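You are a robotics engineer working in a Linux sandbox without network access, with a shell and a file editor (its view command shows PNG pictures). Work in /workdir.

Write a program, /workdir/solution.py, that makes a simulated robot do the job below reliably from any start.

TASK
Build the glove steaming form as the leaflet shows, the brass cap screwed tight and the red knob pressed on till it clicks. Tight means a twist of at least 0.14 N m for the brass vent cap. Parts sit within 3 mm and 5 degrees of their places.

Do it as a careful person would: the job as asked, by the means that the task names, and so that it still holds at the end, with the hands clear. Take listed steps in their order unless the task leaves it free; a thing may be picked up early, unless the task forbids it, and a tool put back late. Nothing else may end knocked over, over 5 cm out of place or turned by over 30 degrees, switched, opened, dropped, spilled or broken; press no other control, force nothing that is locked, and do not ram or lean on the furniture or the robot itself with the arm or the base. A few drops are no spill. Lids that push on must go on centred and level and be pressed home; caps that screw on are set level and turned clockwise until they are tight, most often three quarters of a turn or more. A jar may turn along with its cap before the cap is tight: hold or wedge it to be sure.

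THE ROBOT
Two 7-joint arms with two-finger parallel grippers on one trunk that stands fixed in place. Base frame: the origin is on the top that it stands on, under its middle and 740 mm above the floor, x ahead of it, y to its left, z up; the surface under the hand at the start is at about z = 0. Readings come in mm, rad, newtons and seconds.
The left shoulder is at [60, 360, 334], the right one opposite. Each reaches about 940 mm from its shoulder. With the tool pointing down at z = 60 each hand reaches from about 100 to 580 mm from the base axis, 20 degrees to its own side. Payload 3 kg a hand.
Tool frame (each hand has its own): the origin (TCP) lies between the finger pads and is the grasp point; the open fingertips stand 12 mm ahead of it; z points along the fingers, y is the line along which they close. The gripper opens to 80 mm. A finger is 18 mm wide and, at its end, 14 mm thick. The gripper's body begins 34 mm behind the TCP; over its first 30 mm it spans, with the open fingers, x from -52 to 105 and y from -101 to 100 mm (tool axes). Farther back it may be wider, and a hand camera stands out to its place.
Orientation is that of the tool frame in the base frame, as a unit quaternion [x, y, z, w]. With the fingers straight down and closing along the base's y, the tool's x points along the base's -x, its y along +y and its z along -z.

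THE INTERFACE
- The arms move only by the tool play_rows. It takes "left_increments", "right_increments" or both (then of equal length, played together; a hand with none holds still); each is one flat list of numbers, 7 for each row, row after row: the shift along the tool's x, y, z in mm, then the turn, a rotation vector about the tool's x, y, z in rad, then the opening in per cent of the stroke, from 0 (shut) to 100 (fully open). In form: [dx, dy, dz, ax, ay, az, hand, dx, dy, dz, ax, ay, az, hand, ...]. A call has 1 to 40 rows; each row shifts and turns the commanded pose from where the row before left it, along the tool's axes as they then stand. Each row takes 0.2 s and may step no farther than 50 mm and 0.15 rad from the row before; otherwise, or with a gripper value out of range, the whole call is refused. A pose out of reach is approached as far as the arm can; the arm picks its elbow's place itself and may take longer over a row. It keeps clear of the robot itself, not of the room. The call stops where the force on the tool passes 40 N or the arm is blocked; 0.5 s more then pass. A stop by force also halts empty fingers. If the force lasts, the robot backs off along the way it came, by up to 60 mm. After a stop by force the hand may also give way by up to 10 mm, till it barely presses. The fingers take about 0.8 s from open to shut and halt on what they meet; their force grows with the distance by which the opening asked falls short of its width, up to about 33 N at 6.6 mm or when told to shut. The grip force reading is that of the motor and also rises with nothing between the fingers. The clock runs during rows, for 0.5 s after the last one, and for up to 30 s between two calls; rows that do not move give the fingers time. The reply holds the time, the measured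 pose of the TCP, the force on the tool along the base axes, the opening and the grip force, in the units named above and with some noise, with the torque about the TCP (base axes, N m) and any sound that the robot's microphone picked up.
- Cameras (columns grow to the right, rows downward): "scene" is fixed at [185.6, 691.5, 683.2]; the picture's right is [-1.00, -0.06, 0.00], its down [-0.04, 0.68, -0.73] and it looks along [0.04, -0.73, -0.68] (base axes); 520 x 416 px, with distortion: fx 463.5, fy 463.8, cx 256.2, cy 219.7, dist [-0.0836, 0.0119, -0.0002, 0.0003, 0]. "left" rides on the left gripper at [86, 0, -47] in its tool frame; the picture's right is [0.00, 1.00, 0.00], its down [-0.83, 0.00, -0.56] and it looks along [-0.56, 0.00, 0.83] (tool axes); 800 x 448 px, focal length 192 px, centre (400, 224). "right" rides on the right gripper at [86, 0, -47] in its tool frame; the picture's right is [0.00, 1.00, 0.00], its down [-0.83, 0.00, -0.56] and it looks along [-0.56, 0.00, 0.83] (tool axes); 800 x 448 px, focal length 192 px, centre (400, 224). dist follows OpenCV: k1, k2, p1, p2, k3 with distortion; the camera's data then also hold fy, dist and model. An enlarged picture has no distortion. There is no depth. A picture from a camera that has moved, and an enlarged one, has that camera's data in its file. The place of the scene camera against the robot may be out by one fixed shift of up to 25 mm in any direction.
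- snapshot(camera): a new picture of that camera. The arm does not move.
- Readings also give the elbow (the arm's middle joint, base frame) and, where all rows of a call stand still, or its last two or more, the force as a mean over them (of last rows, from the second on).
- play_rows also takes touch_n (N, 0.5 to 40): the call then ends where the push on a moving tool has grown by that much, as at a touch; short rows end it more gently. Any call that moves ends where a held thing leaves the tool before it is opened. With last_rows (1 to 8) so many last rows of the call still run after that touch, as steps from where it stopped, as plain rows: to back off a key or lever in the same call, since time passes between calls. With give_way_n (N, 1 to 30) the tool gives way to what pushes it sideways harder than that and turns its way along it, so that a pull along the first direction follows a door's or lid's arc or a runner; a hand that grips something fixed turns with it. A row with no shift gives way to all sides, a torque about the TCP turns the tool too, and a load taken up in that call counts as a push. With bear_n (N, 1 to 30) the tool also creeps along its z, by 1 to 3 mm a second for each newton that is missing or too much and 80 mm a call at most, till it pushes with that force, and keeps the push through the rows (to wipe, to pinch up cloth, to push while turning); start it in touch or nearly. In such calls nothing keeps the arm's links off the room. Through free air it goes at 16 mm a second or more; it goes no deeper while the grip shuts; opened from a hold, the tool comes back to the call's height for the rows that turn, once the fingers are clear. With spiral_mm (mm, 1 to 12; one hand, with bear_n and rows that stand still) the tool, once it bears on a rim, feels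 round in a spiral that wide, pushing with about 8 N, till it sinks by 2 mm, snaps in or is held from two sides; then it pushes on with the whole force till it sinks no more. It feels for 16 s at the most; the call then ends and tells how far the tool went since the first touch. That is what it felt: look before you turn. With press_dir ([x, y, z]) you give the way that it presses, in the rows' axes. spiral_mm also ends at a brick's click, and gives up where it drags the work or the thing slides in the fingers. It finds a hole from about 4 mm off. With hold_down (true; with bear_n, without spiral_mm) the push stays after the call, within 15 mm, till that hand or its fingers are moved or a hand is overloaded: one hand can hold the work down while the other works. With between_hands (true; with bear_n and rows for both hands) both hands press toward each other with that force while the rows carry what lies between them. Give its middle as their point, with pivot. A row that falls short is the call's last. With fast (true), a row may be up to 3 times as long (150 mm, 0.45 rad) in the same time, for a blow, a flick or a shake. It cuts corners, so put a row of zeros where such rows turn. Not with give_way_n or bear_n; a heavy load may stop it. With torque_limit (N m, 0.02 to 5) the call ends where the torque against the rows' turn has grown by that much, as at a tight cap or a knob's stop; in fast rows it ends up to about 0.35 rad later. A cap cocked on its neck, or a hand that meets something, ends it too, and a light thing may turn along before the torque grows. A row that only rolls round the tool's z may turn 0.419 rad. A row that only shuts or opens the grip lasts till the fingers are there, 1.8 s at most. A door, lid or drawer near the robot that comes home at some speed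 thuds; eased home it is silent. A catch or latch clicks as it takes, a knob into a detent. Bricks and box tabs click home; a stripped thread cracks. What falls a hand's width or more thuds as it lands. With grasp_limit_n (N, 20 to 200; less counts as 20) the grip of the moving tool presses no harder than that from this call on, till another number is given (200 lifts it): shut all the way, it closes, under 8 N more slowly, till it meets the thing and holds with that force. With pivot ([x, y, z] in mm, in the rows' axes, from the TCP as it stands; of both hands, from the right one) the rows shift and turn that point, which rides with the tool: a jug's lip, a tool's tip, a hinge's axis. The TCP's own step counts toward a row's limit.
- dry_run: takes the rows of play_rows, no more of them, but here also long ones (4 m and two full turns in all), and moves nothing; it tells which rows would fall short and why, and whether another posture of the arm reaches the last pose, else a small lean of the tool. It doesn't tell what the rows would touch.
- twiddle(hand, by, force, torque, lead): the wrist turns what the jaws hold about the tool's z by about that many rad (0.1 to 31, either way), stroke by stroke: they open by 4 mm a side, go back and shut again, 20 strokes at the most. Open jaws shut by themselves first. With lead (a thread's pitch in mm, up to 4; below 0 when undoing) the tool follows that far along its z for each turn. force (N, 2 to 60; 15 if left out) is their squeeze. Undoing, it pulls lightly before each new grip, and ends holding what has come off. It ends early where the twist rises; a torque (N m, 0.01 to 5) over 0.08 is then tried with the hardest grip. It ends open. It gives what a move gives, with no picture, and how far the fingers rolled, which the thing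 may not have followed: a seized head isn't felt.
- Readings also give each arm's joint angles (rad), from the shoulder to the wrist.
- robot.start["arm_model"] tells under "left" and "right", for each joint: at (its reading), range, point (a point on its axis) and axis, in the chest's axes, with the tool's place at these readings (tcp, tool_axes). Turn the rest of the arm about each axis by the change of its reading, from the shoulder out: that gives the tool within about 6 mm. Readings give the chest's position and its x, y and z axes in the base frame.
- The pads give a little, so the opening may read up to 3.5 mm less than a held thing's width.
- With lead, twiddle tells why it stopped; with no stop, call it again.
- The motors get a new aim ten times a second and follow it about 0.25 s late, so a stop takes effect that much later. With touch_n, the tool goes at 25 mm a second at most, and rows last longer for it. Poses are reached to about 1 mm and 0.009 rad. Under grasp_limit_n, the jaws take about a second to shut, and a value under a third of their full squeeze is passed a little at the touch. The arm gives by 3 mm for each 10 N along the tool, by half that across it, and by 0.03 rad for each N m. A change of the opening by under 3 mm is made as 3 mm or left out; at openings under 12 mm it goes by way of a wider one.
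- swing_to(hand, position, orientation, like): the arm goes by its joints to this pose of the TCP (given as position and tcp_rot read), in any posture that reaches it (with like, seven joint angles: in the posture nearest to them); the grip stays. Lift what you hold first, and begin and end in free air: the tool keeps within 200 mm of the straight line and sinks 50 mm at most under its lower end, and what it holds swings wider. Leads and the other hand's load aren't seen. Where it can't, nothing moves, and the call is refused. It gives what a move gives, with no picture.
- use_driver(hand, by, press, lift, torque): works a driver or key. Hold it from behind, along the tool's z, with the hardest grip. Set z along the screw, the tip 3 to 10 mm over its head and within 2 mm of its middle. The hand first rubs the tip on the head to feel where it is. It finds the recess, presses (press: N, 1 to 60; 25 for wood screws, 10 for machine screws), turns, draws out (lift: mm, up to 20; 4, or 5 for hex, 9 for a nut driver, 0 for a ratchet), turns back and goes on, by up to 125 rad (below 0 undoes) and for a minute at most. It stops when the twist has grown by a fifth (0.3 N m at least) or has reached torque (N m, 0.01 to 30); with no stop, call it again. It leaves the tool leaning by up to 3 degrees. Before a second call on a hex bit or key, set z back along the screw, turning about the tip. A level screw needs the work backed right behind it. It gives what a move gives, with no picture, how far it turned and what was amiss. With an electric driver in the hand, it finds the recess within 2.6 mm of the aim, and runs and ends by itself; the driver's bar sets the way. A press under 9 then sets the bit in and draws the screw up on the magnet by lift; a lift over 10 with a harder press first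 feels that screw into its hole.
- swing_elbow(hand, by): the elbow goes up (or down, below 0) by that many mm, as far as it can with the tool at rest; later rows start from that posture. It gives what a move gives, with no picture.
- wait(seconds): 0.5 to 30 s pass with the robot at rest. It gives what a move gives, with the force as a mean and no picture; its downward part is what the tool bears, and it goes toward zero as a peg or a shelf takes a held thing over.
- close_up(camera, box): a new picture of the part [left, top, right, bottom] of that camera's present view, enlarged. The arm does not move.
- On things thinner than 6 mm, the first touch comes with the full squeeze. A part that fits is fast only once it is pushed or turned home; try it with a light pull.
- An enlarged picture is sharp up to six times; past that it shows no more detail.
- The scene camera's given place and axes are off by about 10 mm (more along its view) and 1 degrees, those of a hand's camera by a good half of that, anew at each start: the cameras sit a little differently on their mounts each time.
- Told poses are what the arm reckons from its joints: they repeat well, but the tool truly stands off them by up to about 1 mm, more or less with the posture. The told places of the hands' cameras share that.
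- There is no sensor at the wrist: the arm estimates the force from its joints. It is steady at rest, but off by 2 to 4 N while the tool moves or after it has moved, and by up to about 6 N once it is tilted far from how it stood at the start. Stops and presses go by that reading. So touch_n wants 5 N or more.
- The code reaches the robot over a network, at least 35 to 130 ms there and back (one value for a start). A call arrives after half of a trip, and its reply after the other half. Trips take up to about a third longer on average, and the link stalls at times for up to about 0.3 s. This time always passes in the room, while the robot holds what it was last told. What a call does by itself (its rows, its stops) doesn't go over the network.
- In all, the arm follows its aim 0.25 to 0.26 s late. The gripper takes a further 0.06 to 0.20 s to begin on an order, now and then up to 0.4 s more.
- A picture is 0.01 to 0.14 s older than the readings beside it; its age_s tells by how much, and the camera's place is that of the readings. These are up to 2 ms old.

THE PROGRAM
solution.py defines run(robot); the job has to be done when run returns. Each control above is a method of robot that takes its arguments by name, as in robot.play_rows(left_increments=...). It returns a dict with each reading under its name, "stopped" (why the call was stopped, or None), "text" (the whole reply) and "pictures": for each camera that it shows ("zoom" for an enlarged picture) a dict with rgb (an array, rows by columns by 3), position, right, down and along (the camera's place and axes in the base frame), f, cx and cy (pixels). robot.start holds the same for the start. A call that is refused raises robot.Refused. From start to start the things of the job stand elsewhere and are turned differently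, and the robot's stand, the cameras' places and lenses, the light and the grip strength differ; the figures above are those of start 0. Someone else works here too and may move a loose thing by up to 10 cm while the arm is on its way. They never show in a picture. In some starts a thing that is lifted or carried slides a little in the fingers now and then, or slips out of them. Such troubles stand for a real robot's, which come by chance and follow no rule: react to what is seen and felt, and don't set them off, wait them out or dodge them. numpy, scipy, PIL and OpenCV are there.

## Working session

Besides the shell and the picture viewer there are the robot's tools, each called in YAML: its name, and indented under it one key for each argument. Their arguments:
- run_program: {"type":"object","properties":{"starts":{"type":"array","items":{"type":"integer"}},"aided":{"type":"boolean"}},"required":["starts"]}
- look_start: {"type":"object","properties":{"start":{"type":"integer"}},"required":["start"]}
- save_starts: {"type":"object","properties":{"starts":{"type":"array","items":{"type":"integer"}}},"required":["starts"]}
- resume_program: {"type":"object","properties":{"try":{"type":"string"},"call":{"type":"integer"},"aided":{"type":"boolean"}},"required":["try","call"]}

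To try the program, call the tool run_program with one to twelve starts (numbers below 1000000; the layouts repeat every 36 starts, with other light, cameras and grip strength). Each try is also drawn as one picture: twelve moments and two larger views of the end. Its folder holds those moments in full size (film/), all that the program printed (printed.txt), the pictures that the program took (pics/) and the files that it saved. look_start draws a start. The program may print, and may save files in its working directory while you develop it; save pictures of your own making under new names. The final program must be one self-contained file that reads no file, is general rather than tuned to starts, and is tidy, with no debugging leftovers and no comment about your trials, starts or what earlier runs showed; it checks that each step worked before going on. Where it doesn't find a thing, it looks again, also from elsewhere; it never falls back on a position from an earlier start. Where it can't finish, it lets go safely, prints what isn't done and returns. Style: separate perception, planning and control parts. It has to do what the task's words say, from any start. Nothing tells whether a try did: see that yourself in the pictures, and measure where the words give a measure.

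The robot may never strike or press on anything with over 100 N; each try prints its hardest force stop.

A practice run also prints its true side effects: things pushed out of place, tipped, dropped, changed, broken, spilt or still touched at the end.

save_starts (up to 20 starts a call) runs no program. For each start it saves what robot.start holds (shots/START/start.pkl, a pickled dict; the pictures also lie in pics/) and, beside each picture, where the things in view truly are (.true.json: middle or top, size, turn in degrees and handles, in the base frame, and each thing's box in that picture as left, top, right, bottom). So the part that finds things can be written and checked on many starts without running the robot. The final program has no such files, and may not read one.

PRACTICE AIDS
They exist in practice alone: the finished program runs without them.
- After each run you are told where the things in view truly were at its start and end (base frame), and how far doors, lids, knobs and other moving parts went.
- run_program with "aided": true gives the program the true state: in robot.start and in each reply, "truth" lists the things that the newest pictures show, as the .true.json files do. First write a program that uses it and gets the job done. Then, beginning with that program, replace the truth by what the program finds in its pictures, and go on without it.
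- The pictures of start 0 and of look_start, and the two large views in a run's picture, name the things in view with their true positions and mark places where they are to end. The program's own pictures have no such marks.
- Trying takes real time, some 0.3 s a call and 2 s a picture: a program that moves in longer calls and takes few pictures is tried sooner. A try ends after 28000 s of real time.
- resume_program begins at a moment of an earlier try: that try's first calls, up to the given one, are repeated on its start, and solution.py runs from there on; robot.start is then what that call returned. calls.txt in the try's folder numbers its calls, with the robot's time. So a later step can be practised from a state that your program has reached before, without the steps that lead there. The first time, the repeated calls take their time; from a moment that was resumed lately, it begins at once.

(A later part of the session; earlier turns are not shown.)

```bash
cd /workdir; cat src/d_vision.py src/f_kinematics.py
```

```text
# =============================================================================
# Perception: pictures, and fitting shapes to them
# =============================================================================

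_PITCH = turn(Y, -np.arcsin(0.5624))
MOUNT = pose((85.6, 0.0, -47.4), _PITCH @ turn(Z, np.pi / 2))      # the hand camera's told place on the tool
FOCAL, WIDTH, HEIGHT = 192.2, 800, 448


class Picture:
    """One picture of a hand camera, with the pose of the tool and of the camera."""

    def __init__(self, shot, place, mount):
        axes = Rotation.from_matrix(np.c_[shot["right"], shot["down"], shot["along"]]).as_matrix()
        self.tool = pose(place, axes @ MOUNT[:3, :3].T)
        self.frame = self.tool @ mount
        self.focal, self.centre = shot["f"], np.array([shot["cx"], shot["cy"]]) - 0.5
        self.rgb = shot["rgb"].astype(np.float32)
        self.size = np.array(self.rgb.shape[1::-1])
        self.tones = cv2.GaussianBlur(np.sqrt(self.rgb + 8) * 16, (0, 0), 0.7)
        self._slopes = {}

    @property
    def eye(self):
        return self.frame[:3, 3]

    def project(self, points):
        local = (points - self.eye) @ self.frame[:3, :3]
        return local[..., :2] / np.maximum(local[..., 2:], 1.0) * self.focal + self.centre

    def across(self, points, tangents):
        """Where edge points show, and the direction across the edge there."""
        pixels = self.project(points)
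        along = unit(self.project(points + 0.2 * tangents) - pixels)
        return pixels, along[..., ::-1] * (-1, 1)

    def shows(self, pixels, border=3):
        return np.all((pixels > border) & (pixels < self.size - 1 - border), -1)

    def scale(self, point):
        """Pixels for each mm at a point."""
        return self.focal / max((point - self.eye) @ self.frame[:3, 2], 1.0)

    def on_level(self, pixels, height):
        """The points at a height that show at these pixels."""
        flat = (np.asarray(pixels, float) - self.centre) / self.focal
        rays = np.concatenate([flat, np.ones_like(flat[..., :1])], -1) @ self.frame[:3, :3].T
        return self.eye + rays * (height - self.eye[2]) / np.minimum(rays[..., 2:], -1e-3)

    def slopes(self, blur):
        """For each pixel, the direction of the edge there as a doubled angle, and as long as the edge is clear."""
        if blur not in self._slopes:
            gx, gy = (cv2.Sobel(self.tones, -1, *order, scale=1 / 8) for order in ((1, 0), (0, 1)))
            field = np.dstack([(gx * gx - gy * gy).sum(2), (2 * gx * gy).sum(2)])
            field = cv2.GaussianBlur(field, (0, 0), 1.0)
            field /= np.linalg.norm(field, axis=2, keepdims=True) + 12.0
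            self._slopes[blur] = cv2.GaussianBlur(field, (0, 0), blur) * np.sqrt(1 + (blur / 1.6) ** 2)
        return self._slopes[blur]


def sample(image, pixels):
    """An image's values at sub-pixel places."""
    flat = np.ascontiguousarray(pixels, np.float32).reshape(-1, 2)
    padded = np.resize(flat, (-(-max(len(flat), 1) // 1024) * 1024, 2)).reshape(-1, 1024, 2)
    values = cv2.remap(image, padded, None, cv2.INTER_LINEAR, borderMode=cv2.BORDER_CONSTANT)
    return values.reshape(padded.shape[0] * 1024, -1)[:len(flat)].reshape(pixels.shape[:-1] + image.shape[2:])


def visible_edges(shape, frame, picture, others=()):
    """Points and tangents of the edges that a picture should show, in the shape's frame."""
    back = inverse(frame)
    eye = carry(back, picture.eye)
    points, tangents = shape.rims(eye)
    keep = picture.shows(picture.project(carry(frame, points))) & (angle_between(tangents, eye - points) % np.pi > 0.1)
    keep[keep] = shape.in_sight(points[keep], eye, placed(back, others))
    return points[keep], tangents[keep]


def find_edges(picture, pixels, normals, reach):
    """Across each expected edge: how far off the nearest clear edge lies (pixels), and how clear it is (0 to 1)."""
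    offsets = np.arange(-np.ceil(reach) - 2, np.ceil(reach) + 2.1, 0.5)
    along = normals[:, ::-1] * (1, -1)
    spots = (pixels[:, None, None] + offsets[:, None, None] * normals[:, None, None]
             + np.arange(-2, 3)[:, None] * along[:, None, None])
    profile = sample(picture.tones, np.clip(spots, 0, picture.size - 1)).mean(2)
    slope = np.linalg.norm(profile[:, 2:] - profile[:, :-2], axis=2)
    left, middle, right = slope[:, :-2], slope[:, 1:-1], slope[:, 2:]
    clarity = middle ** 2 / (middle ** 2 + 3.0 ** 2)
    merit = ((middle >= left) & (middle > right)) * clarity * middle ** 0.3 * np.exp(-(offsets[2:-2] / reach) ** 2)
    rows, best = np.arange(len(pixels)), merit.argmax(1)
    a, b, c = left[rows, best], middle[rows, best], right[rows, best]
    found = offsets[2:-2][best] + np.clip(0.25 * (a - c) / np.minimum(a - 2 * b + c, -1e-6), -0.3, 0.3)
    field = sample(picture.slopes(0.3), pixels + found[:, None] * normals)
    aligned = np.sum(unit(field) * doubled(normals), 1) > 0.5
    return found, clarity[rows, best] * aligned * (merit[rows, best] > 0)


def doubled(normals):
    return np.stack([normals[..., 0] ** 2 - normals[..., 1] ** 2, 2 * normals[..., 0] * normals[..., 1]], -1)


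def edge_scores(shape, frame, shifts, picture, blur, others=()):
    """How well the shape's edges lie on those of the picture, for each of many poses near a frame."""
    points, tangents = visible_edges(shape, frame, picture, others)
    if len(points) < 8:
        return np.zeros(len(shifts))
    every = max(1, len(points) // 90)
    points, tangents = points[::every], tangents[::every]
    _, normals = picture.across(carry(frame, points), tangents @ frame[:3, :3].T)
    field = sample(picture.slopes(blur), picture.project(carry(shifts, points)))
    return np.sum(field * doubled(normals), -1).mean(1)


class Fit:
    """A pose found in pictures, and the share of the expected edges that were really there."""

    def __init__(self, frame, share=0.0, count=0, error=0.0):
        self.frame, self.share, self.count, self.error = frame, share, count, error


def fit(shape, frame, pictures, spread, reach=(8, 5, 3, 2, 2), others=(), prior=None):
    """Move a shape till its edges lie on those in the pictures.

    spread tells how far it may be from the prior pose: three shifts and three turns in its own axes."""
    prior = frame if prior is None else prior
    spread = np.maximum(spread, 1e-6)
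    nudges = np.array([nudge(step) for step in np.diag([0.02] * 3 + [2e-4] * 3)])
    result = Fit(frame)
    for pixels_off in reach:
        rows, misses, weights = [], [], []
        for picture in pictures:
            points, tangents = visible_edges(shape, frame, picture, others)
            pixels, normals = picture.across(carry(frame, points), tangents @ frame[:3, :3].T)
            moved = picture.project(carry(frame @ nudges, points)) - pixels
            rows.append(np.sum(moved * normals, -1).T / ([0.02] * 3 + [2e-4] * 3))
            for kept, new in zip((misses, weights), find_edges(picture, pixels, normals, pixels_off)):
                kept.append(new)
        rows, misses, weights = np.vstack(rows), np.concatenate(misses), np.concatenate(weights)
        if len(misses) < 8:
            return Fit(frame)
        step, drift = np.zeros(6), difference(prior, frame)
        for width in np.geomspace(pixels_off, max(0.6, pixels_off / 4), 5):
            trust = weights / (1 + ((misses - rows @ step) / width) ** 2) ** 2
            step = np.linalg.solve((rows.T * trust) @ rows + np.diag(spread ** -2.0),
                                   (rows.T * trust) @ misses - drift / spread ** 2)
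        frame, left = frame @ nudge(step), np.abs(misses - rows @ step)
        good = (left < 1.3) & (weights > 0.3)
        result = Fit(frame, good.mean(), good.sum(), np.sqrt(np.mean(left[good] ** 2)) if good.any() else 0.0)
    return result



def find_mount(picture, opening):
    """Where the camera really sits on the tool, from a picture of the gripper's own fingers."""
    jaws = jaw_edges(opening)
    shifts = grid(np.arange(-16, 17), np.arange(-16, 17), np.arange(-20, 21, 2.5)) @ picture.frame[:3, :3].T
    guesses = shifted(np.repeat(picture.tool[None], len(shifts), 0), shifts)
    guess = guesses[edge_scores(jaws, picture.tool, guesses, picture, 2.5).argmax()]
    return fit(jaws, guess, [picture], (9, 9, 9, 0.03, 0.03, 0.03), (6, 4, 3, 2, 2))

# =============================================================================
# Planning: kinematics
# =============================================================================

# Spheres (link, x, y, z, radius) that cover an arm stretched straight up, from its shoulder.
ARM_SPHERES = np.array(
    [(1, 0, y, 0, 60) for y in (-75, -25, 25, 75)]
    + [(2, 0, -30, 70, 60), (2, 0, 30, 70, 60), (2, 0, 0, 125, 62), (2, 0, 0, 175, 60)]
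    + [(3, 0, 0, 220, 60), (3, 30, 0, 265, 64)] + [(3, 82, y, 316, 58) for y in (-55, 0, 55)]
    + [(4, 25, 0, 370, 66), (4, 0, 0, 420, 60)]
    + [(5, 0, 0, 475, 60)] + [(5, 0, y, z, r) for s in (-1, 1) for y, z, r in
                              ((s * 35, 525, 50), (s * 70, 580, 42), (s * 82, 635, 42), (s * 72, 700, 56))]
    + [(6, 0, 0, 700, 58), (6, -45, 0, 690, 56), (6, -88, 0, 662, 48), (6, -88, 0, 700, 48),
       (6, -88, 0, 738, 48), (7, -88, 0, 775, 48)], float)


class Kinematics:
    """Forward and inverse kinematics of one arm, built from the robot's own arm model."""

    def __init__(self, start, hand):
        model = start["arm_model"][hand]
        chest = pose(start["chest position"], np.transpose(start["chest axes"]))
        self.limits = np.array(model["range"])
        self.points, self.axes = carry(chest, model["point"]), unit(model["axis"]) @ chest[:3, :3].T
        self.tool = chest @ pose(model["tcp"], Rotation.from_matrix(np.transpose(model["tool_axes"])).as_matrix())
        links = self.links(-np.array(model["at"]))
        self.points = np.array([carry(f, p) for f, p in zip(links, self.points)])
        self.axes = np.array([f[:3, :3] @ a for f, a in zip(links, self.axes)])
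        self.tool = links[6] @ self.tool
        self.shoulder, self.wrist = self.points[1], self.points[5]
        self.side = np.sign(self.shoulder[1])

    def joint(self, index, angle):
        rotation = turn(self.axes[index], angle)
        return pose(self.points[index] - rotation @ self.points[index], rotation)

    def links(self, joints):
        """How each of the seven links has moved from the stretched posture."""
        frames = [self.joint(0, joints[..., 0])]
        for index in range(1, 7):
            frames.append(frames[-1] @ self.joint(index, joints[..., index]))
        return np.stack(frames, -3)

    def forward(self, joints):
        return self.links(np.asarray(joints, float))[..., 6, :, :] @ self.tool

    def spheres(self, links):
        """Centres of the arm's spheres for the link poses."""
        frames = links[..., ARM_SPHERES[:, 0].astype(int) - 1, :3, :]
        centres = np.c_[ARM_SPHERES[:, 1:4] + self.shoulder, np.ones(len(ARM_SPHERES))]
        return (frames @ centres[..., None])[..., 0]

    def slack(self, joints):
        """Distance of the nearest joint from its end."""
        return np.minimum(joints - self.limits[:, 0], self.limits[:, 1] - joints).min(-1)

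    def postures(self, targets, count=44):
        """All postures for each tool pose, over a range of the last joint; NaN where there is none."""
        last = np.linspace(*self.limits[6], count + 2)[1:-1]
        moved = (targets @ inverse(self.tool))[:, None] @ self.joint(6, -last)
        reach = np.linalg.norm(carry(moved, self.wrist) - self.shoulder, axis=-1)
        upper, fore = self.shoulder - self.points[3], self.wrist - self.points[3]
        a, b = np.linalg.norm(upper), np.linalg.norm(fore)
        with np.errstate(invalid="ignore"):
            elbow = self._angle(3, fore, upper) % (2 * np.pi) - np.arccos((a * a + b * b - reach ** 2) / (2 * a * b))
            before = carry(self.joint(3, -elbow), self.shoulder) - self.wrist
            after = carry(inverse(moved), self.shoulder) - self.wrist
            found = []
            for sign in (1, -1):
                roll, bend = self._two_turns(4, 5, after, before, sign)
                outer = turn(self.axes[3], elbow) @ turn(self.axes[4], roll) @ turn(self.axes[5], bend)
                inner = moved[..., :3, :3] @ np.swapaxes(outer, -1, -2)
                for lean in (1, -1):
                    first, second = self._two_turns(0, 1, self.axes[2], inner @ self.axes[2], lean)
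                    rest = np.swapaxes(turn(self.axes[0], first) @ turn(self.axes[1], second), -1, -2) @ inner
                    third = self._angle(2, self.axes[1], rest @ self.axes[1])
                    found.append(np.stack([first, second, third, elbow, roll, bend, last + 0 * elbow], -1))
        return np.concatenate(found, 1)

    def _angle(self, index, start, end):
        """The turn of a joint that takes one direction to another."""
        axis = self.axes[index]
        return np.arctan2(np.cross(start, end) @ axis, np.sum(start * end, -1) - (start @ axis) * (end @ axis))

    def _two_turns(self, outer, inner, start, end, sign):
        """The turns of two joints with square, crossing axes that take one vector to another."""
        u, v = end @ self.axes[outer], start @ self.axes[inner] + 0 * end[..., 0]
        w = sign * np.sqrt(np.sum(end * end, -1) - u * u - v * v)
        middle = np.stack([u, v, w], -1) @ [self.axes[outer], self.axes[inner], np.cross(self.axes[outer], self.axes[inner])]
        return self._angle(outer, middle, end), self._angle(inner, start + 0 * end, middle)

    def follow(self, joints, targets, rounds=6):
        """The postures that reach the tool poses with the least joint motion; NaN where they do not."""
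        joints = np.array(joints, float)
        for _ in range(rounds):
            links = self.links(joints)
            tool = links[:, 6] @ self.tool
            error = np.c_[(targets[:, :3, 3] - tool[:, :3, 3]) / 300,
                          0.5 * np.cross(tool[:, :3, :3], targets[:, :3, :3], axis=1).sum(2)]
            axes = np.einsum("njab,jb->nja", links[..., :3, :3], self.axes)
            points = np.einsum("njab,jb->nja", links[..., :3, :3], self.points) + links[..., :3, 3]
            jacobian = np.concatenate([np.cross(axes, tool[:, None, :3, 3] - points) / 300, axes], 2)
            square = np.swapaxes(jacobian, 1, 2) @ jacobian + 2e-4 * np.eye(6)
            joints += np.clip(jacobian @ np.linalg.solve(square, error[..., None]), -0.4, 0.4)[..., 0]
        joints[~(np.linalg.norm(error, axis=1) < 3e-3)] = np.nan
        return joints
```

```bash
cd /workdir; cat src/g_room.py src/h_grasps.py src/i_control.py
```

```text
# =============================================================================
# Planning: clearance and ways for one arm
# =============================================================================

# The table, its far rim, the camera pole and the feet of the two arms.
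FIXTURES = (solid((0, 0, -500), (4000, 4000, 1000)) + solid((1200, 0, 250), (1000, 4000, 500))
            + rod(0, 0, 0, 45, 110) + solid((-5, 0, 60), (90, 60, 50), 15) + solid((-16, 0, 92), (188, 54, 16), 6)
            + solid((-98, 0, 477), (64, 64, 800), 32, rotation=turn(Y, -0.22)))
ARM_FEET = [part for y in (-360, 360) for part in
            rod(60, y, 0, 140, 156) + rod(60, y, 0, 390, 124) + solid((0, y, 12), (180, 220, 24), 15)]
ARM_KEEP_OUT = [part for y in (-360, 360) for part in rod(60, y, 0, 390, 202)]

# Spheres (x, y, z, radius) that cover the gripper's body and camera, in the tool's frame.
BODY_SPHERES = np.array(
    [(x, y, -41, 7) for x in (-13, 13) for y in np.linspace(-94, 94, 15)]
    + [(0, y, -56, 22) for y in np.linspace(-80, 80, 9)] + [(0, y, -80, 31) for y in np.linspace(-70, 70, 7)]
    + [(x, y, -93, 12) for x in (-14, 14) for y in (-89, 89)]
    + [(x, y, z, 8) for x in (-44, -32) for y in (-8, 8) for z in (-53, -73)]
    + [(91.7, y, -65.3, 17) for y in (-4, 4)] + [(70, 0, -78, 14), (52, 0, -86, 14), (35, 0, -94, 14)]
    + [(0, 0, -128, 45)] + [(-k, side * k, -130, 26) for k in (30, 50) for side in (-1, 1)], float)
JAW_SPHERES = np.array([(x, y, z, 4.5) for x in (-4.3, 4.3) for y in (4.5, 10) for z in (-1.5, 7.5)]
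                       + [(x * side, y, z, r) for side in (-1, 1) for x, y, z, r in
                          ((4.5, 14.5, -10, 5.5), (5, 19.5, -18.5, 5.5), (4, 19.5, -28, 7))])
NO_LOAD = np.zeros((0, 4))
FAR = 40.0          # a clearance beyond which more does not count


def jaw_spheres(opening):
    spheres = JAW_SPHERES + (0, opening / 2, 0, 0)
    return np.vstack([spheres, spheres * (1, -1, 1, 1)])


def load_spheres(shape, frame):
    """Spheres that outline a part held at a pose in the tool's frame."""
    edges = shape.edges[::max(1, len(shape.edges) // 30)]
    return np.c_[carry(frame, edges[:, :3]), edges[:, 6] + 1]


def arm_solids(arm, joints):
    """An arm with its gripper, as something to keep clear of."""
    links = arm.links(joints)
    tool = links[6] @ arm.tool
    solids = [part for centre, radius in zip(arm.spheres(links)[4:], ARM_SPHERES[4:, 4])
              for part in solid(centre, [2 * radius] * 3, radius, radius)]
    return solids + placed(tool, solid((0, 0, -70), (110, 204, 160), 20) + solid((70, 0, -75), (80, 30, 56)))


def gap(solids, centres, radii):
    if not len(radii):
        return np.full(centres.shape[:-2], FAR)
    return np.minimum((distance(solids, centres, FAR + radii.max()) - radii).min(-1), FAR)


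def crowding(clearance, wanted):
    """A cost that rises as a clearance shrinks, and is infinite once it is gone."""
    with np.errstate(invalid="ignore"):
        return np.where(clearance > 0, np.clip(1 - clearance / wanted, 0, 1) ** 2, np.inf)


class Room:
    """The free space of one arm among the given solids."""

    def __init__(self, arm, solids):
        self.arm, self.solids = arm, FIXTURES + solids

    def jaw_gap(self, tools, opening, load=NO_LOAD, more=()):
        spheres = np.vstack([jaw_spheres(opening), load])
        return gap(self.solids + ARM_FEET + list(more), carry(tools, spheres[:, :3]), spheres[:, 3])

    def body_gap(self, tools, more=()):
        centres = carry(tools, BODY_SPHERES[:, :3])
        return gap(self.solids + ARM_FEET + ARM_KEEP_OUT + list(more), centres, BODY_SPHERES[:, 3])

    def arm_gap(self, joints):
        """Clearance of the arm's links from the room, and of its far end from its own upper arm."""
        links = self.arm.links(joints)
        centres, radii = self.arm.spheres(links), ARM_SPHERES[:, 4]
        outer = np.r_[4:len(radii)]
        room = np.minimum(gap(self.solids, centres[..., outer, :], radii[outer]),
                          gap(ARM_FEET, centres[..., 15:, :], radii[15:]))
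        large = BODY_SPHERES[BODY_SPHERES[:, 3] > 15]
        far = np.concatenate([centres[..., -6:, :], carry(links[..., 6, :, :] @ self.arm.tool, large[:, :3])], -2)
        apart = np.linalg.norm(far[..., :, None, :] - centres[..., None, :9, :], axis=-1)
        own = (apart - np.r_[radii[-6:], large[:, 3]][:, None] - radii[:9]).min((-1, -2))
        return np.minimum(room, own)

    def strain(self, joints):
        """A cost for postures near a joint's end, stretched out or twisted."""
        slack = np.minimum(joints - self.arm.limits[:, 0], self.arm.limits[:, 1] - joints)
        cost = (3 * crowding(slack - 0.08, 0.45).sum(-1) + 3 * crowding(joints[..., 3] - 0.6, 0.4)
                + 0.15 * (np.abs(joints[..., 2]) + np.abs(joints[..., 4])))
        return np.nan_to_num(cost, nan=np.inf, posinf=np.inf)

    def reach(self, tools, moves=(), near=None):
        """For each tool pose the cost of its best posture and that posture, such that the arm can
        go on from there through the moves (each a stack of tool poses, one for each of the first)."""
        joints = self.arm.postures(tools)
        cost = self.strain(joints)
        if near is not None:
            cost += 0.04 * np.nan_to_num(np.abs(joints - near).sum(-1))
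        cost[cost > np.sort(cost, 1)[:, [29]]] = np.inf
        able = np.isfinite(cost)
        cost[able] += 2 * crowding(self.arm_gap(joints[able]) - 8, 30)
        order = np.argsort(cost, 1)[:, :5]
        joints, cost = np.take_along_axis(joints, order[..., None], 1), np.take_along_axis(cost, order, 1)
        rows, columns = np.nonzero(np.isfinite(cost))
        moved, worst = joints[rows, columns], np.zeros(len(rows))
        for targets in moves if len(rows) else ():
            before, moved = moved, self.arm.follow(moved, targets[rows])
            lost = ~(np.abs(moved - before).max(1) < 1.2)
            moved[lost] = before[lost]
            worst = np.maximum(worst, self.strain(moved) + 2 * crowding(self.arm_gap(moved) - 8, 30))
            worst[lost] = np.inf
        cost[rows, columns] = np.maximum(cost[rows, columns], worst) + 0.1 * cost[rows, columns]
        best = cost.argmin(1)
        return cost.min(1), joints[np.arange(len(tools)), best]

    def swing_gap(self, joints, opening, load):
        tools = self.arm.forward(joints)
        return np.minimum(np.minimum(self.jaw_gap(tools, opening, load), self.body_gap(tools)), self.arm_gap(joints))

    def route(self, start, goal, opening, load=NO_LOAD):
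        """Postures that lead from one posture to another, clear of everything; None if there are none."""
        ends = np.array([start, goal])
        random = np.random.default_rng(0)
        raised = [self.arm.follow(ends, shifted(self.arm.forward(ends), (0, 0, rise)), 10) for rise in (50, 110, 190, 280)]
        stops = np.vstack([ends] + raised + [(a + b) / 2 for a, b in raised])
        known = {}
        for scatter in (0.0, 0.3, 0.6, 1.0):
            if scatter:
                pairs = stops[random.integers(len(stops), size=(2, 60))]
                stops = np.vstack([stops, pairs.mean(0) + random.normal(0, scatter, (60, 7))])
            stops = stops[(self.arm.slack(stops) > 0.05) | (np.arange(len(stops)) < 2)]
            gaps = self.swing_gap(stops, opening, load)
            keep = (gaps > min(gaps[:2].min(), 20)) | (np.arange(len(stops)) < max(2, len(known) and count))
            stops, gaps, count = stops[keep], gaps[keep], keep.sum()
            lengths = np.linalg.norm((stops[:, None] - stops) * (1, 1, 0.8, 0.8, 0.5, 0.5, 0.3), axis=2) + 0.3
            while True:
                for (a, b), clear in known.items():
                    if not clear:
                        lengths[a, b] = lengths[b, a] = np.inf
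                before = dijkstra(lengths, indices=1, return_predecessors=True)[1]
                if before[0] < 0 or len(known) > 100 + 300 * scatter:
                    break
                way = [0]
                while way[-1] != 1:
                    way.append(before[way[-1]])
                for a, b in zip(way, way[1:]):
                    if (a, b) not in known:
                        known[a, b] = self._clear(stops[a], stops[b], gaps[a], gaps[b], opening, load)
                    if not known[a, b]:
                        break
                else:
                    return [q for a, b in zip(way, way[1:]) for q in self._split(stops[a], stops[b])]
        return None

    def _clear(self, first, last, first_gap, last_gap, opening, load):
        """Whether the arm keeps its distance all along a swing; near the ends it need only not get closer."""
        travel = np.abs(last - first) @ (500, 500, 350, 400, 200, 220, 100) / 1.6
        shares = np.linspace(0, 1, int(travel / 18) + 3)[1:-1]
        wanted = np.minimum(22, np.minimum(first_gap - 1.5 + 0.08 * travel * shares, last_gap - 1.5 + 0.08 * travel * (1 - shares)))
        joints = first + shares[:, None] * (last - first)
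        return all(np.all(self.swing_gap(joints[part], opening, load) > wanted[part])
                   for part in (np.s_[::5], np.s_[:]))

    def _split(self, first, last):
        """A swing, halved until each piece keeps near its straight line."""
        shares = np.linspace(0, 1, 9)[:, None]
        places = self.arm.forward(first + shares * (last - first))[:, :3, 3]
        bow = np.linalg.norm(places - places[0] - shares * (places[-1] - places[0]), axis=1).max()
        if bow < 110 and places[:, 2].min() > places[[0, -1], 2].min() - 25:
            return [last]
        return self._split(first, (first + last) / 2) + self._split((first + last) / 2, last)


# =============================================================================
# Planning: grips, and where to take and to set a part
# =============================================================================

PAD_MIDDLE = 3.0            # how far the middle of the pads lies ahead of the TCP
HOVER = 60.0                # the height above a grip from which the hand goes straight down
SPINS = np.radians(np.arange(0, 360, 15))
STROKE = np.radians(60)    # how far the wrist turns the cap at a time


class Grip:
    """A way to hold a part: the tool's pose in the part's frame, the width held and how awkward it is."""

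    def __init__(self, tool, width, cost=0.0):
        self.tool, self.width, self.cost = tool, width, cost

    @property
    def opening(self):
        return min(self.width + 18, 80)


def grips_for(kind):
    """All grips for a kind of part, the best first. A tilt above zero has the camera on top."""
    def grip(point, width, tilt, spin=0, cost=0.0):
        tool = pose(point, turn(Z, np.radians(spin)) @ turn(Y, np.radians(tilt)) @ DOWN) @ pose((0, 0, -PAD_MIDDLE))
        return Grip(tool, width, cost + (abs(tilt) / 45 + 0.6) * (tilt != 0) + 0.2 * (tilt < 0))

    tilts = (0, 15, -15, 30, -30, 45, -45, 60, -60)
    if kind in DIGITS:
        size, length = DIGITS[kind]
        grips = [grip((2.5 * np.sign(tilt) * (abs(tilt) < 90), 0, length - depth), size, tilt, cost=cost)
                 for depth, cost in ((26, 0), (18, 0.4)) for tilt in tilts + (52, -52, 75, -75, 90, -90)]
    elif kind in ("cap", "knob"):
        size, low = (28, 11.5) if kind == "cap" else (32, 12.5)
        grips = [grip((0, 0, low + rise), size, tilt, cost=rise / 3) for rise in (0, 2.5, 5, 8)
                 for tilt in tilts + (37, -37, 53) if rise < 3 or abs(tilt) > 20]
    elif kind == "cuff":
        grips = [grip((0, 0, 40.5), 32, tilt, spin) for tilt in tilts for spin in (0, 180)]
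        grips += [grip((0, 0, 40.5), 64, tilt, spin, 2.5) for tilt in tilts for spin in (90, 270)]
    else:
        grips = [grip((x, 0, 66), 24, tilt, spin, cost) for x, cost in ((-4, 0), (-22, 1), (16, 1))
                 for tilt in tilts for spin in (0, 180)]
    return sorted(grips, key=lambda each: each.cost)


def spun(thing, frame):
    """The poses that a part may have at a place: a round one may be turned at will."""
    return frame @ pose(rotation=turn(Z, SPINS)) if thing.round else frame[None]


class Station:
    """Where a hand takes or sets a part: the tool's pose, the part's pose and the posture above them."""

    def __init__(self, cost=np.inf, tool=None, part=None, rise=0.0, joints=None):
        self.cost, self.tool, self.part, self.rise, self.joints = cost, tool, part, rise, joints


def best_station(room, thing, frames, grip, opening, rise, near=None, stroke=0.0):
    """The best of the part's poses at which the hand can come down by the rise, open, shut and go up again."""
    tools, cost = frames @ grip.tool, np.zeros(len(frames))
    own = placed(frames[0], thing.shape.solids)
    turns = [tools @ pose(rotation=turn(Z, angle)) for angle in np.linspace(0, stroke, 6)[1:] if stroke]
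    lifts = [shifted(tools, (0, 0, height)) for height in np.linspace(0, rise, int(rise / 18) + 2)]
    for each in lifts + turns:
        able = np.isfinite(cost)
        jaws = np.minimum(room.jaw_gap(each[able], opening), room.jaw_gap(each[able], grip.width) + 1)
        body = room.body_gap(each[able], own)
        cost[able] = np.maximum(cost[able], 1.5 * crowding(jaws - 0.7, 5) + 3 * crowding(body - 1.5, 10))
    able = np.flatnonzero(np.isfinite(cost))
    if not len(able):
        return Station()
    moves = [each[able] for each in [lifts[len(lifts) // 2], tools] + turns[2::2]]
    strain, joints = room.reach(lifts[-1][able], moves, near)
    best = np.argmin(cost[able] + strain)
    return Station(cost[able][best] + strain[best], tools[able][best], frames[able][best], rise, joints[best])


def pick_station(room, thing, grip, near=None):
    return best_station(room, thing, spun(thing, thing.frame), grip, grip.opening, HOVER, near)


def place_station(room, thing, grip, goal, near=None):
    screwed = thing.kind == "cap" and goal.final
    if screwed and grip.tool[2, 2] > -0.995:
        return Station()
    stations = [best_station(room, thing, spun(thing, frame), grip, min(grip.width + 12, 80), goal.travel + 35, near,
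                             STROKE * screwed) for frame in goal.frames]
    return min(stations, key=lambda station: station.cost)


class Goal:
    """Where a part is to go: its possible poses, how deep it slides in, and whether that is its place on the form."""

    def __init__(self, frames, travel, final):
        self.frames, self.travel, self.final = frames, travel, final


class Transfer:
    """One hand's plan to take a part and set it at a goal."""

    def __init__(self, cost=np.inf, hand=None, grip=None, pick=None, place=None, goal=None):
        self.cost, self.hand, self.grip, self.pick, self.place, self.goal = cost, hand, grip, pick, place, goal


def plan_transfer(rooms, thing, goal, handicap, limit=np.inf):
    """The cheapest transfer by either hand that costs less than the limit."""
    best = Transfer(limit)
    for grip in grips_for(thing.kind):
        for hand in sorted(rooms, key=handicap.get):
            cost = grip.cost + handicap[hand]
            if cost + 0.3 >= best.cost:
                continue
            pick = pick_station(rooms[hand], thing, grip)
            if cost + pick.cost < best.cost:
                place = place_station(rooms[hand], thing, grip, goal, pick.joints)
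                if cost + pick.cost + place.cost < best.cost:
                    best = Transfer(cost + pick.cost + place.cost, hand, grip, pick, place, goal)
    return best


# =============================================================================
# Control: one arm
# =============================================================================


class Trouble(Exception):
    """A step that did not work."""


class Hand:
    """The readings, moves and camera of one arm."""

    def __init__(self, robot, name):
        self.robot, self.name, self.mount = robot, name, MOUNT
        self.arm = Kinematics(robot.start, name)
        self._note(robot.start)
        self.order = min(100.0, self.width / 0.8)       # the opening last asked for, in per cent

    def _note(self, reply):
        self.reply = reply
        self.tool = pose(reply[self.name + "_position"], Rotation.from_quat(reply[self.name + "_tcp_rot"]).as_matrix())
        self.joints = np.array(reply[self.name + "_joint angles"])
        self.width = reply[self.name + "_grip_width"]
        self.force = np.array(reply[self.name + "_force"])
        return reply

    @property
    def stopped(self):
        return self.reply.get("stopped")

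    def _flat(self, steps):
        return {self.name + "_increments": [float(value) for step in steps for value in (*step, self.order)]}

    def play(self, steps, **options):
        return self._note(self.robot.play_rows(**self._flat(steps), **options))

    def _steps(self, targets, pace):
        steps, here = [], self.tool
        for target in targets:
            whole = difference(here, target)
            count = int(max(np.linalg.norm(whole[:3]) / pace, np.linalg.norm(whole[3:]) / 0.12)) + 1
            for there in between(here, target, np.arange(1, count + 1) / count):
                steps.append(difference(here, there))
                here = there
        return steps

    def move(self, *targets, pace=30.0, **options):
        """Go along straight lines through the tool poses, by so many mm a row; False if the move was stopped."""
        steps = self._steps(targets, pace)
        for first in range(0, len(steps), 40):
            if self.play(steps[first:first + 40], **options)["stopped"]:
                return False
        return True

    def rise(self, height, **options):
        return self.move(shifted(self.tool, (0, 0, height)), **options)

    def can_reach(self, *targets):
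        return "short" not in self.robot.dry_run(**self._flat(self._steps(targets, 20.0)))["text"]

    def open_to(self, width, **options):
        self.order = float(np.clip(width / 0.8, 0, 100))
        self.play([np.zeros(6)], **options)

    def swing(self, joints):
        tool = self.arm.forward(joints)
        self._note(self.robot.swing_to(hand=self.name, position=tool[:3, 3].tolist(), like=joints.tolist(),
                                       orientation=Rotation.from_matrix(tool[:3, :3]).as_quat().tolist()))

    def wait(self, seconds=0.5):
        self._note(self.robot.wait(seconds=seconds))

    def picture(self, left, top, zoom):
        width, height = WIDTH / zoom, HEIGHT / zoom
        left, top = float(np.clip(left, 0, WIDTH - width)), float(np.clip(top, 0, HEIGHT - height))
        reply = self.robot.close_up(camera=self.name, box=[left, top, left + width, top + height])
        return Picture(reply["pictures"]["zoom"], self.tool[:3, 3], self.mount)

    def look(self, points, border=8.0):
        """The most enlarged picture that shows these points, with so many mm around them."""
        local = carry(inverse(self.tool @ self.mount), np.atleast_2d(points))
        depth = np.maximum(local[:, 2:], 30.0)
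        pixels, around = local[:, :2] / depth * FOCAL + (WIDTH / 2, HEIGHT / 2), border * FOCAL / depth
        low, high = np.maximum((pixels - around).min(0), 0), np.minimum((pixels + around).max(0), (WIDTH, HEIGHT))
        zoom = np.clip(((WIDTH, HEIGHT) / np.maximum(high - low, 1)).min(), 1.0, 6.0)
        return self.picture(*((low + high - np.array((WIDTH, HEIGHT)) / zoom) / 2), zoom)

    def calibrate(self):
        """Find the camera's true place on the tool; False if the fingers did not show clearly."""
        self.mount = MOUNT
        picture = self.picture(210, 235, 2.1)
        found = find_mount(picture, self.width)
        self.mount = inverse(found.frame) @ picture.frame
        return found.share > 0.75
```

```bash
cd /workdir; cat dev/xp.py dev/env.py dev/truth.py dev/t_plan.py dev/t_plan2.py dev/lay.py solution.py; ls runs
```

```text
exec(open('/workdir/dev/env.py').read());exec(open('/workdir/dev/truth.py').read())
DEG=[1,1,1,57.3,57.3,57.3]
def say(h,tag):
    o=h.reply;L=[l for l in o['text'].split('\n') if l.strip() and not l.startswith(('left_','right_','chest','time','truth'))]
    print(f"[{tag}] t={o['time']:.1f} p={h.tool[:3,3]} F={o[h.name+'_force']} M={o[h.name+'_torque']} w={h.width} g={o[h.name+'_grip_force']} q7={h.joints[6]:.2f}",' | '.join(L)[:420])
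class XP:
    def __init__(s,robot):
        s.r=robot;s.H={h:Hand(robot,h) for h in HANDS};s.T,s.cl=from_truth(robot.start['truth']);s.base=[t for t in s.T if t.kind=='base'][0];s.done=[];s.n=0;s.at=None
        for h in s.H.values(): h.rise(max(0,400-h.tool[2,3]));print('cal',h.calibrate(),difference(MOUNT,h.mount)*DEG)
    def sol(s,*wo): return s.cl+[x for t in s.T if t not in wo for x in t.solids]
    def other(s,h): return s.H['left' if h.name=='right' else 'right']
    def room(s,h,*wo): o=s.other(h);return Room(h.arm,s.sol(*wo)+arm_solids(o.arm,o.joints))
    def travel(s,h,q,load=NO_LOAD,*wo):
        t=time.time();way=s.room(h,*wo).route(h.joints,q,h.width,load);t=time.time()-t;t1=h.reply['time']
        for w in way: h.swing(w)
        print(f'  travel {len(way)} plan {t:.1f}s sim {h.reply["time"]-t1:.1f}s dq',np.abs(h.joints-q).max().round(2),difference(h.arm.forward(q),h.tool)*DEG,h.stopped)
    def park(s,h):
        k=h.arm.side;c,q=s.room(h).reach(pose([[200,k*700,420]],turn(Z,k*1.1)@DOWN))
        if np.abs(q[0]-h.joints).max()>.2: s.travel(h,q[0])
    def see(s,h,sh,F,spread,wo,tag,others=(),pts=None):
        p=h.look(carry(F,sh.edges[:,:3]) if pts is None else pts,14);oth=placed(h.tool,jaw_solids(h.width))+list(others)+s.sol(*wo)
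        f=fit(sh,F,[p],spread,others=oth);s.n+=1
        print('  see',tag,difference(F,f.frame)*DEG,f'{f.share:.2f} {f.count}')
        cv2.imwrite(f'o{s.n:02d}_{tag.split()[0]}.png',overlay(p,sh,f.frame,oth));return f.frame
    def pick(s,i,force=40):
        kind,seat,travel=STEPS[i];th=[t for t in s.T if t.kind==kind and t not in s.done][0]
        goal=Goal([s.base.frame@pose(seat)],travel,True)
        P=plan_transfer({h:Room(s.H[h].arm,s.sol(th)) for h in HANDS},th,goal,{h:0 if h==s.at else .7 for h in HANDS});s.at=P.hand
        print('==',kind,P.hand,P.cost,np.degrees(np.arcsin(np.clip(P.grip.tool[2,0],-1,1))));h=s.H[P.hand];s.park(s.other(h))
        h.open_to(80);s.travel(h,P.pick.joints)
        sp=(3,3,.3,1e-5,1e-5,.03) if th.upright else (.3,3,3,.03,1e-5,1e-5)
        F=s.see(h,th.shape,th.frame,sp,[th],kind);G=F@inverse(th.frame)@P.pick.tool;th.frame=F
        h.open_to(P.grip.opening);h.move(shifted(G,[0,0,HOVER-5]),G,pace=20);print('  err',difference(G,h.tool)*DEG,h.stopped)
        h.open_to(0,grasp_limit_n=force);say(h,'grip');rel=P.grip.tool;rel=inverse(rel)
        h.rise(HOVER,pace=20);say(h,'lift')
        rel=inverse(h.tool)@s.see(h,th.shape,h.tool@rel,(2,2,2,.02,.02,1e-5 if th.round else .02),[th],'held')
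        s.travel(h,P.place.joints,load_spheres(th.shape,rel),th)
        rel=inverse(h.tool)@s.see(h,th.shape,h.tool@rel,(2,2,2,.02,.02,1e-5 if th.round else .02),[th],'held')
        form=s.base.shape
        for t in s.done: form=form+t.shape.at(inverse(s.base.frame)@t.frame)
        B=s.see(h,form,s.base.frame,(3,3,.5,.002,.002,.03),[th,s.base]+s.done,'base',placed(h.tool@rel,th.shape.solids),carry(s.base.frame,np.array(seat)+[[-40,-40,0],[40,40,0],[40,-40,0],[-40,40,0],[0,0,travel+20]]))
        s.th,s.h,s.rel,s.seat,s.tr=th,h,rel,B@inverse(s.base.frame)@P.place.part,travel
        s.G=s.seat@inverse(rel);th.frame=goal.frames[0];s.done.append(th)
        h.move(shifted(s.G,[0,0,travel+4]),pace=15);print('  err',difference(shifted(s.G,[0,0,travel+4]),h.tool)*DEG)
        h.move(shifted(s.G,[0,0,travel+3]),pace=15);print('  err',difference(shifted(s.G,[0,0,travel+3]),h.tool)*DEG)
        return h
    def note(s,tag): say(s.h,tag);print('      off seat',difference(s.seat,s.h.tool@s.rel)*DEG)
    def release(s):
        h=s.h;h.open_to(min(80,h.width+12));h.rise(s.tr+35);h.open_to(80)
        s.see(h,s.th.shape,s.seat,(1,1,4,.02,.02,1e-5 if s.th.round else .02),[s.th],'seated')
def resumed(robot,name,start):
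    st=pickle.load(open(f'/workdir/shots/{start}/start.pkl','rb'))
    class R:
        def __getattr__(s,k): return getattr(robot,k)
    r=R();r.start={**st,**robot.start};return Hand(r,name)
def brief(h,tag=''):
    o=h.reply;L=[l for l in o['text'].split('\n') if l.strip() and not l.startswith(('left','right','chest','time','truth'))]
    print(f"{tag} t={o['time']:.1f} p={h.tool[:3,3]} yaw={np.degrees(heading(h.tool)):.0f} F={o[h.name+'_force']} M={o[h.name+'_torque']} w={h.width}",' | '.join(L)[:200])
def tru(h,*names):
    o=h.robot.close_up(camera=h.name,box=[200,100,600,424]) 
    return [(t['name'][:5],t['centre'],t['yaw'],t['tilt']) for t in o['truth'] if any(n in t['name'] for n in names)]
import sys,glob,pickle,time,os
sys.path.insert(0,'/workdir/dev')
for _f in sorted(glob.glob('/workdir/src/*.py')): exec(compile(open(_f).read(),_f,'exec'))
from mont import mont
np.set_printoptions(precision=2,suppress=True,linewidth=170)
def overlay(pic,shape,frame,others=(),scale=1.0,im=None):
    if im is None: im=cv2.resize(pic.rgb[...,::-1].astype(np.uint8),None,fx=scale,fy=scale,interpolation=cv2.INTER_CUBIC)
    pts,tan=visible_edges(shape,frame,pic,others)
    if not len(pts): return im
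    px,n=pic.across(carry(frame,pts),tan@frame[:3,:3].T)
    d,w=find_edges(pic,px,n,2)
    for p,dd,ww in zip(px,d,w):
        cv2.circle(im,tuple(np.round(((p+.5)*scale-.5)*8).astype(int)),10,(0,255,0) if abs(dd)<1.3 and ww>.3 else (255,0,255),-1,cv2.LINE_AA,3)
    return im
KIND={'glove form base':'base','cuff block':'cuff','palm plate':'palm','valve knob':'knob','brass vent cap':'cap','thick thumb':'thumb','finger rack':'rack'}
def from_truth(T):
    things=[];clutter=[]
    for t in T:
        k=KIND.get(t['name'],t['name']);F=pose([*t['centre'][:2],t['foot_top_z'][0]],turn(Z,np.radians(t['yaw'])))
        if k not in SHAPES: clutter+=solid(t['centre'],t['size'],rotation=F[:3,:3]);continue
        if k=='palm': F=F@pose([13,0,0])
        if t['tilt']>80: F=F@pose([0,0,t['size'][0]/2],turn(Z,1.5*np.pi)@turn(Y,np.pi/2))@pose([0,0,-t['size'][2]/2])
        things.append(Thing(k,F))
    return things,clutter
exec(open('/workdir/dev/env.py').read());exec(open('/workdir/dev/truth.py').read())
from lay import things as lay
for s in map(int,sys.argv[1:]):
    st=pickle.load(open(f'shots/{s}/start.pkl','rb'));K={h:Kinematics(st,h) for h in HANDS}
    T,cl=from_truth(lay(s));base=[t for t in T if t.kind=='base'][0];done=[];out=f'{s:2d}';t0=time.time()
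    for kind,seat,travel in STEPS:
        c=[t for t in T if t.kind==kind and t not in done]
        if not c: out+=f' {kind[:3]}:-';continue
        th=c[0];sol=cl+[x for t in T if t is not th for x in t.solids]
        goal=Goal([base.frame@pose(seat)],travel,True)
        P=plan_transfer({h:Room(K[h],sol) for h in HANDS},th,goal,{'left':0,'right':0})
        out+=f' {kind[:3]}:'+(f'{P.hand[0].upper()}{np.degrees(np.arcsin(np.clip(P.grip.tool[2,0],-1,1))):.0f}/{P.cost:.1f}' if P.hand else 'XXXX')
        th.frame=goal.frames[0];done.append(th)
    print(out,f'{time.time()-t0:.0f}s',flush=True)
exec(open('/workdir/dev/env.py').read());exec(open('/workdir/dev/truth.py').read())
from lay import things as lay
want=sys.argv[1]
for s in map(int,sys.argv[2:]):
    st=pickle.load(open(f'shots/{s}/start.pkl','rb'));K={h:Kinematics(st,h) for h in HANDS}
    T,cl=from_truth(lay(s));base=[t for t in T if t.kind=='base'][0];done=[]
    for kind,seat,travel in STEPS:
        c=[t for t in T if t.kind==kind and t not in done]
        if not c: continue
        th=c[0];sol=cl+[x for t in T if t is not th for x in t.solids]
        goal=Goal([base.frame@pose(seat)],travel,True)
        if kind==want:
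          for h in HANDS:
            R=Room(K[h],sol);o=[]
            for g in grips_for(kind):
                a,b=pick_station(R,th,g).cost,place_station(R,th,g,goal).cost
                if min(a,b)<9 and (want!='thumb' or a<9 or abs(g.tool[2,0])>.6): o.append(f'{np.degrees(np.arcsin(np.clip(g.tool[2,0],-1,1))):.0f}:{a:.1f},{b:.1f}'.replace('inf','-'))
            print(s,h,' '.join(o[:14]))
          break
        th.frame=goal.frames[0];done.append(th)
import json,pickle,cv2,numpy as np,sys
sys.path.insert(0,'dev')
from mont import mont
def things(s):
    T={}
    for c in ['scene','left','right']:
        for t in json.load(open(f'shots/{s}/pics/000_{c}.true.json'))['things']:
            T[(t['name'],tuple(t['centre']))]=t
    return list(T.values())
if __name__=='__main__':
  ims=[]
  for s in range(40):
    im=np.full((300,480,3),255,np.uint8)
    def P(x,y): return (int(240-y*0.32),int(270-x*0.32))
    for y in (360,-360): cv2.circle(im,P(60,y),int(90*.32),(128,128,128),1)
    cv2.circle(im,P(0,0),4,(0,0,0),1)
    col={'glove form base':(255,0,0),'cuff block':(0,128,0),'palm plate':(128,0,128),'valve knob':(0,0,255),'brass vent cap':(0,180,220),'thick thumb':(128,128,0),'short finger':(0,0,0)}
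    for t in things(s):
        a=np.radians(t['yaw']);w,h=t['size'][:2]
        if t['tilt']: w=t['size'][2]
        R=np.array([[np.cos(a),-np.sin(a)],[np.sin(a),np.cos(a)]])
        pts=[P(*(R@np.array(q)*1+t['centre'][:2])) for q in [(w/2,h/2),(w/2,-h/2),(-w/2,-h/2),(-w/2,h/2)]]
        cv2.polylines(im,[np.array(pts)],True,col.get(t['name'],(150,150,150)),1)
        if t['name']=='glove form base': cv2.line(im,P(*t['centre'][:2]),P(*(R@[0,60]+t['centre'][:2])),(255,0,0))
    d=pickle.load(open(f'shots/{s}/start.pkl','rb'))
    for h in('left','right'): cv2.drawMarker(im,P(*d[h+'_position'][:2]),(0,0,255),0,8)
    cv2.putText(im,str(s),(3,14),0,0.5,(0,0,0));cv2.rectangle(im,(0,0),(479,299),(0,0,0))
    ims.append(im)
  mont(ims[:20],'dev/l1.png',4);mont(ims[20:],'dev/l2.png',4)
exec(open('/workdir/dev/xp.py').read())
def run(robot):
    h=resumed(robot,'right',2);h.order=0;Z6=np.zeros(6)
    print(tru(h,'cap','base'));y0=heading(h.tool)
    for k in range(14):
        h._note(robot.twiddle(hand='right',by=1.0,force=15,torque=.2,lead=1.5));brief(h,'tw');h.order=h.width/.8;print('    ',tru(h,'cap','base'))
        stop='twist' in h.reply['text']
        d=wrap(heading(h.tool)-y0);h.play([np.r_[0,0,0,0,0,d/3]]*3)
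        if stop: break
    h.open_to(0,grasp_limit_n=20);brief(h,'shut')
    for i in range(10):
        h.play([np.r_[0,0,0,0,0,.04]]*2+[Z6]*2);brief(h,'turn');print('    ',tru(h,'cap','base'))
    h.open_to(40);brief(h,'open');h.rise(40);h.look([392,299,40],25)
003_start2
004_start2
005_start2
006_start2
007_start2
008_start2
009_start10
009_start12
009_start7
010_start16
010_start52
010_start8
011_start11
012_start2
013_start2
014_start2
015_start2
016_start2
```

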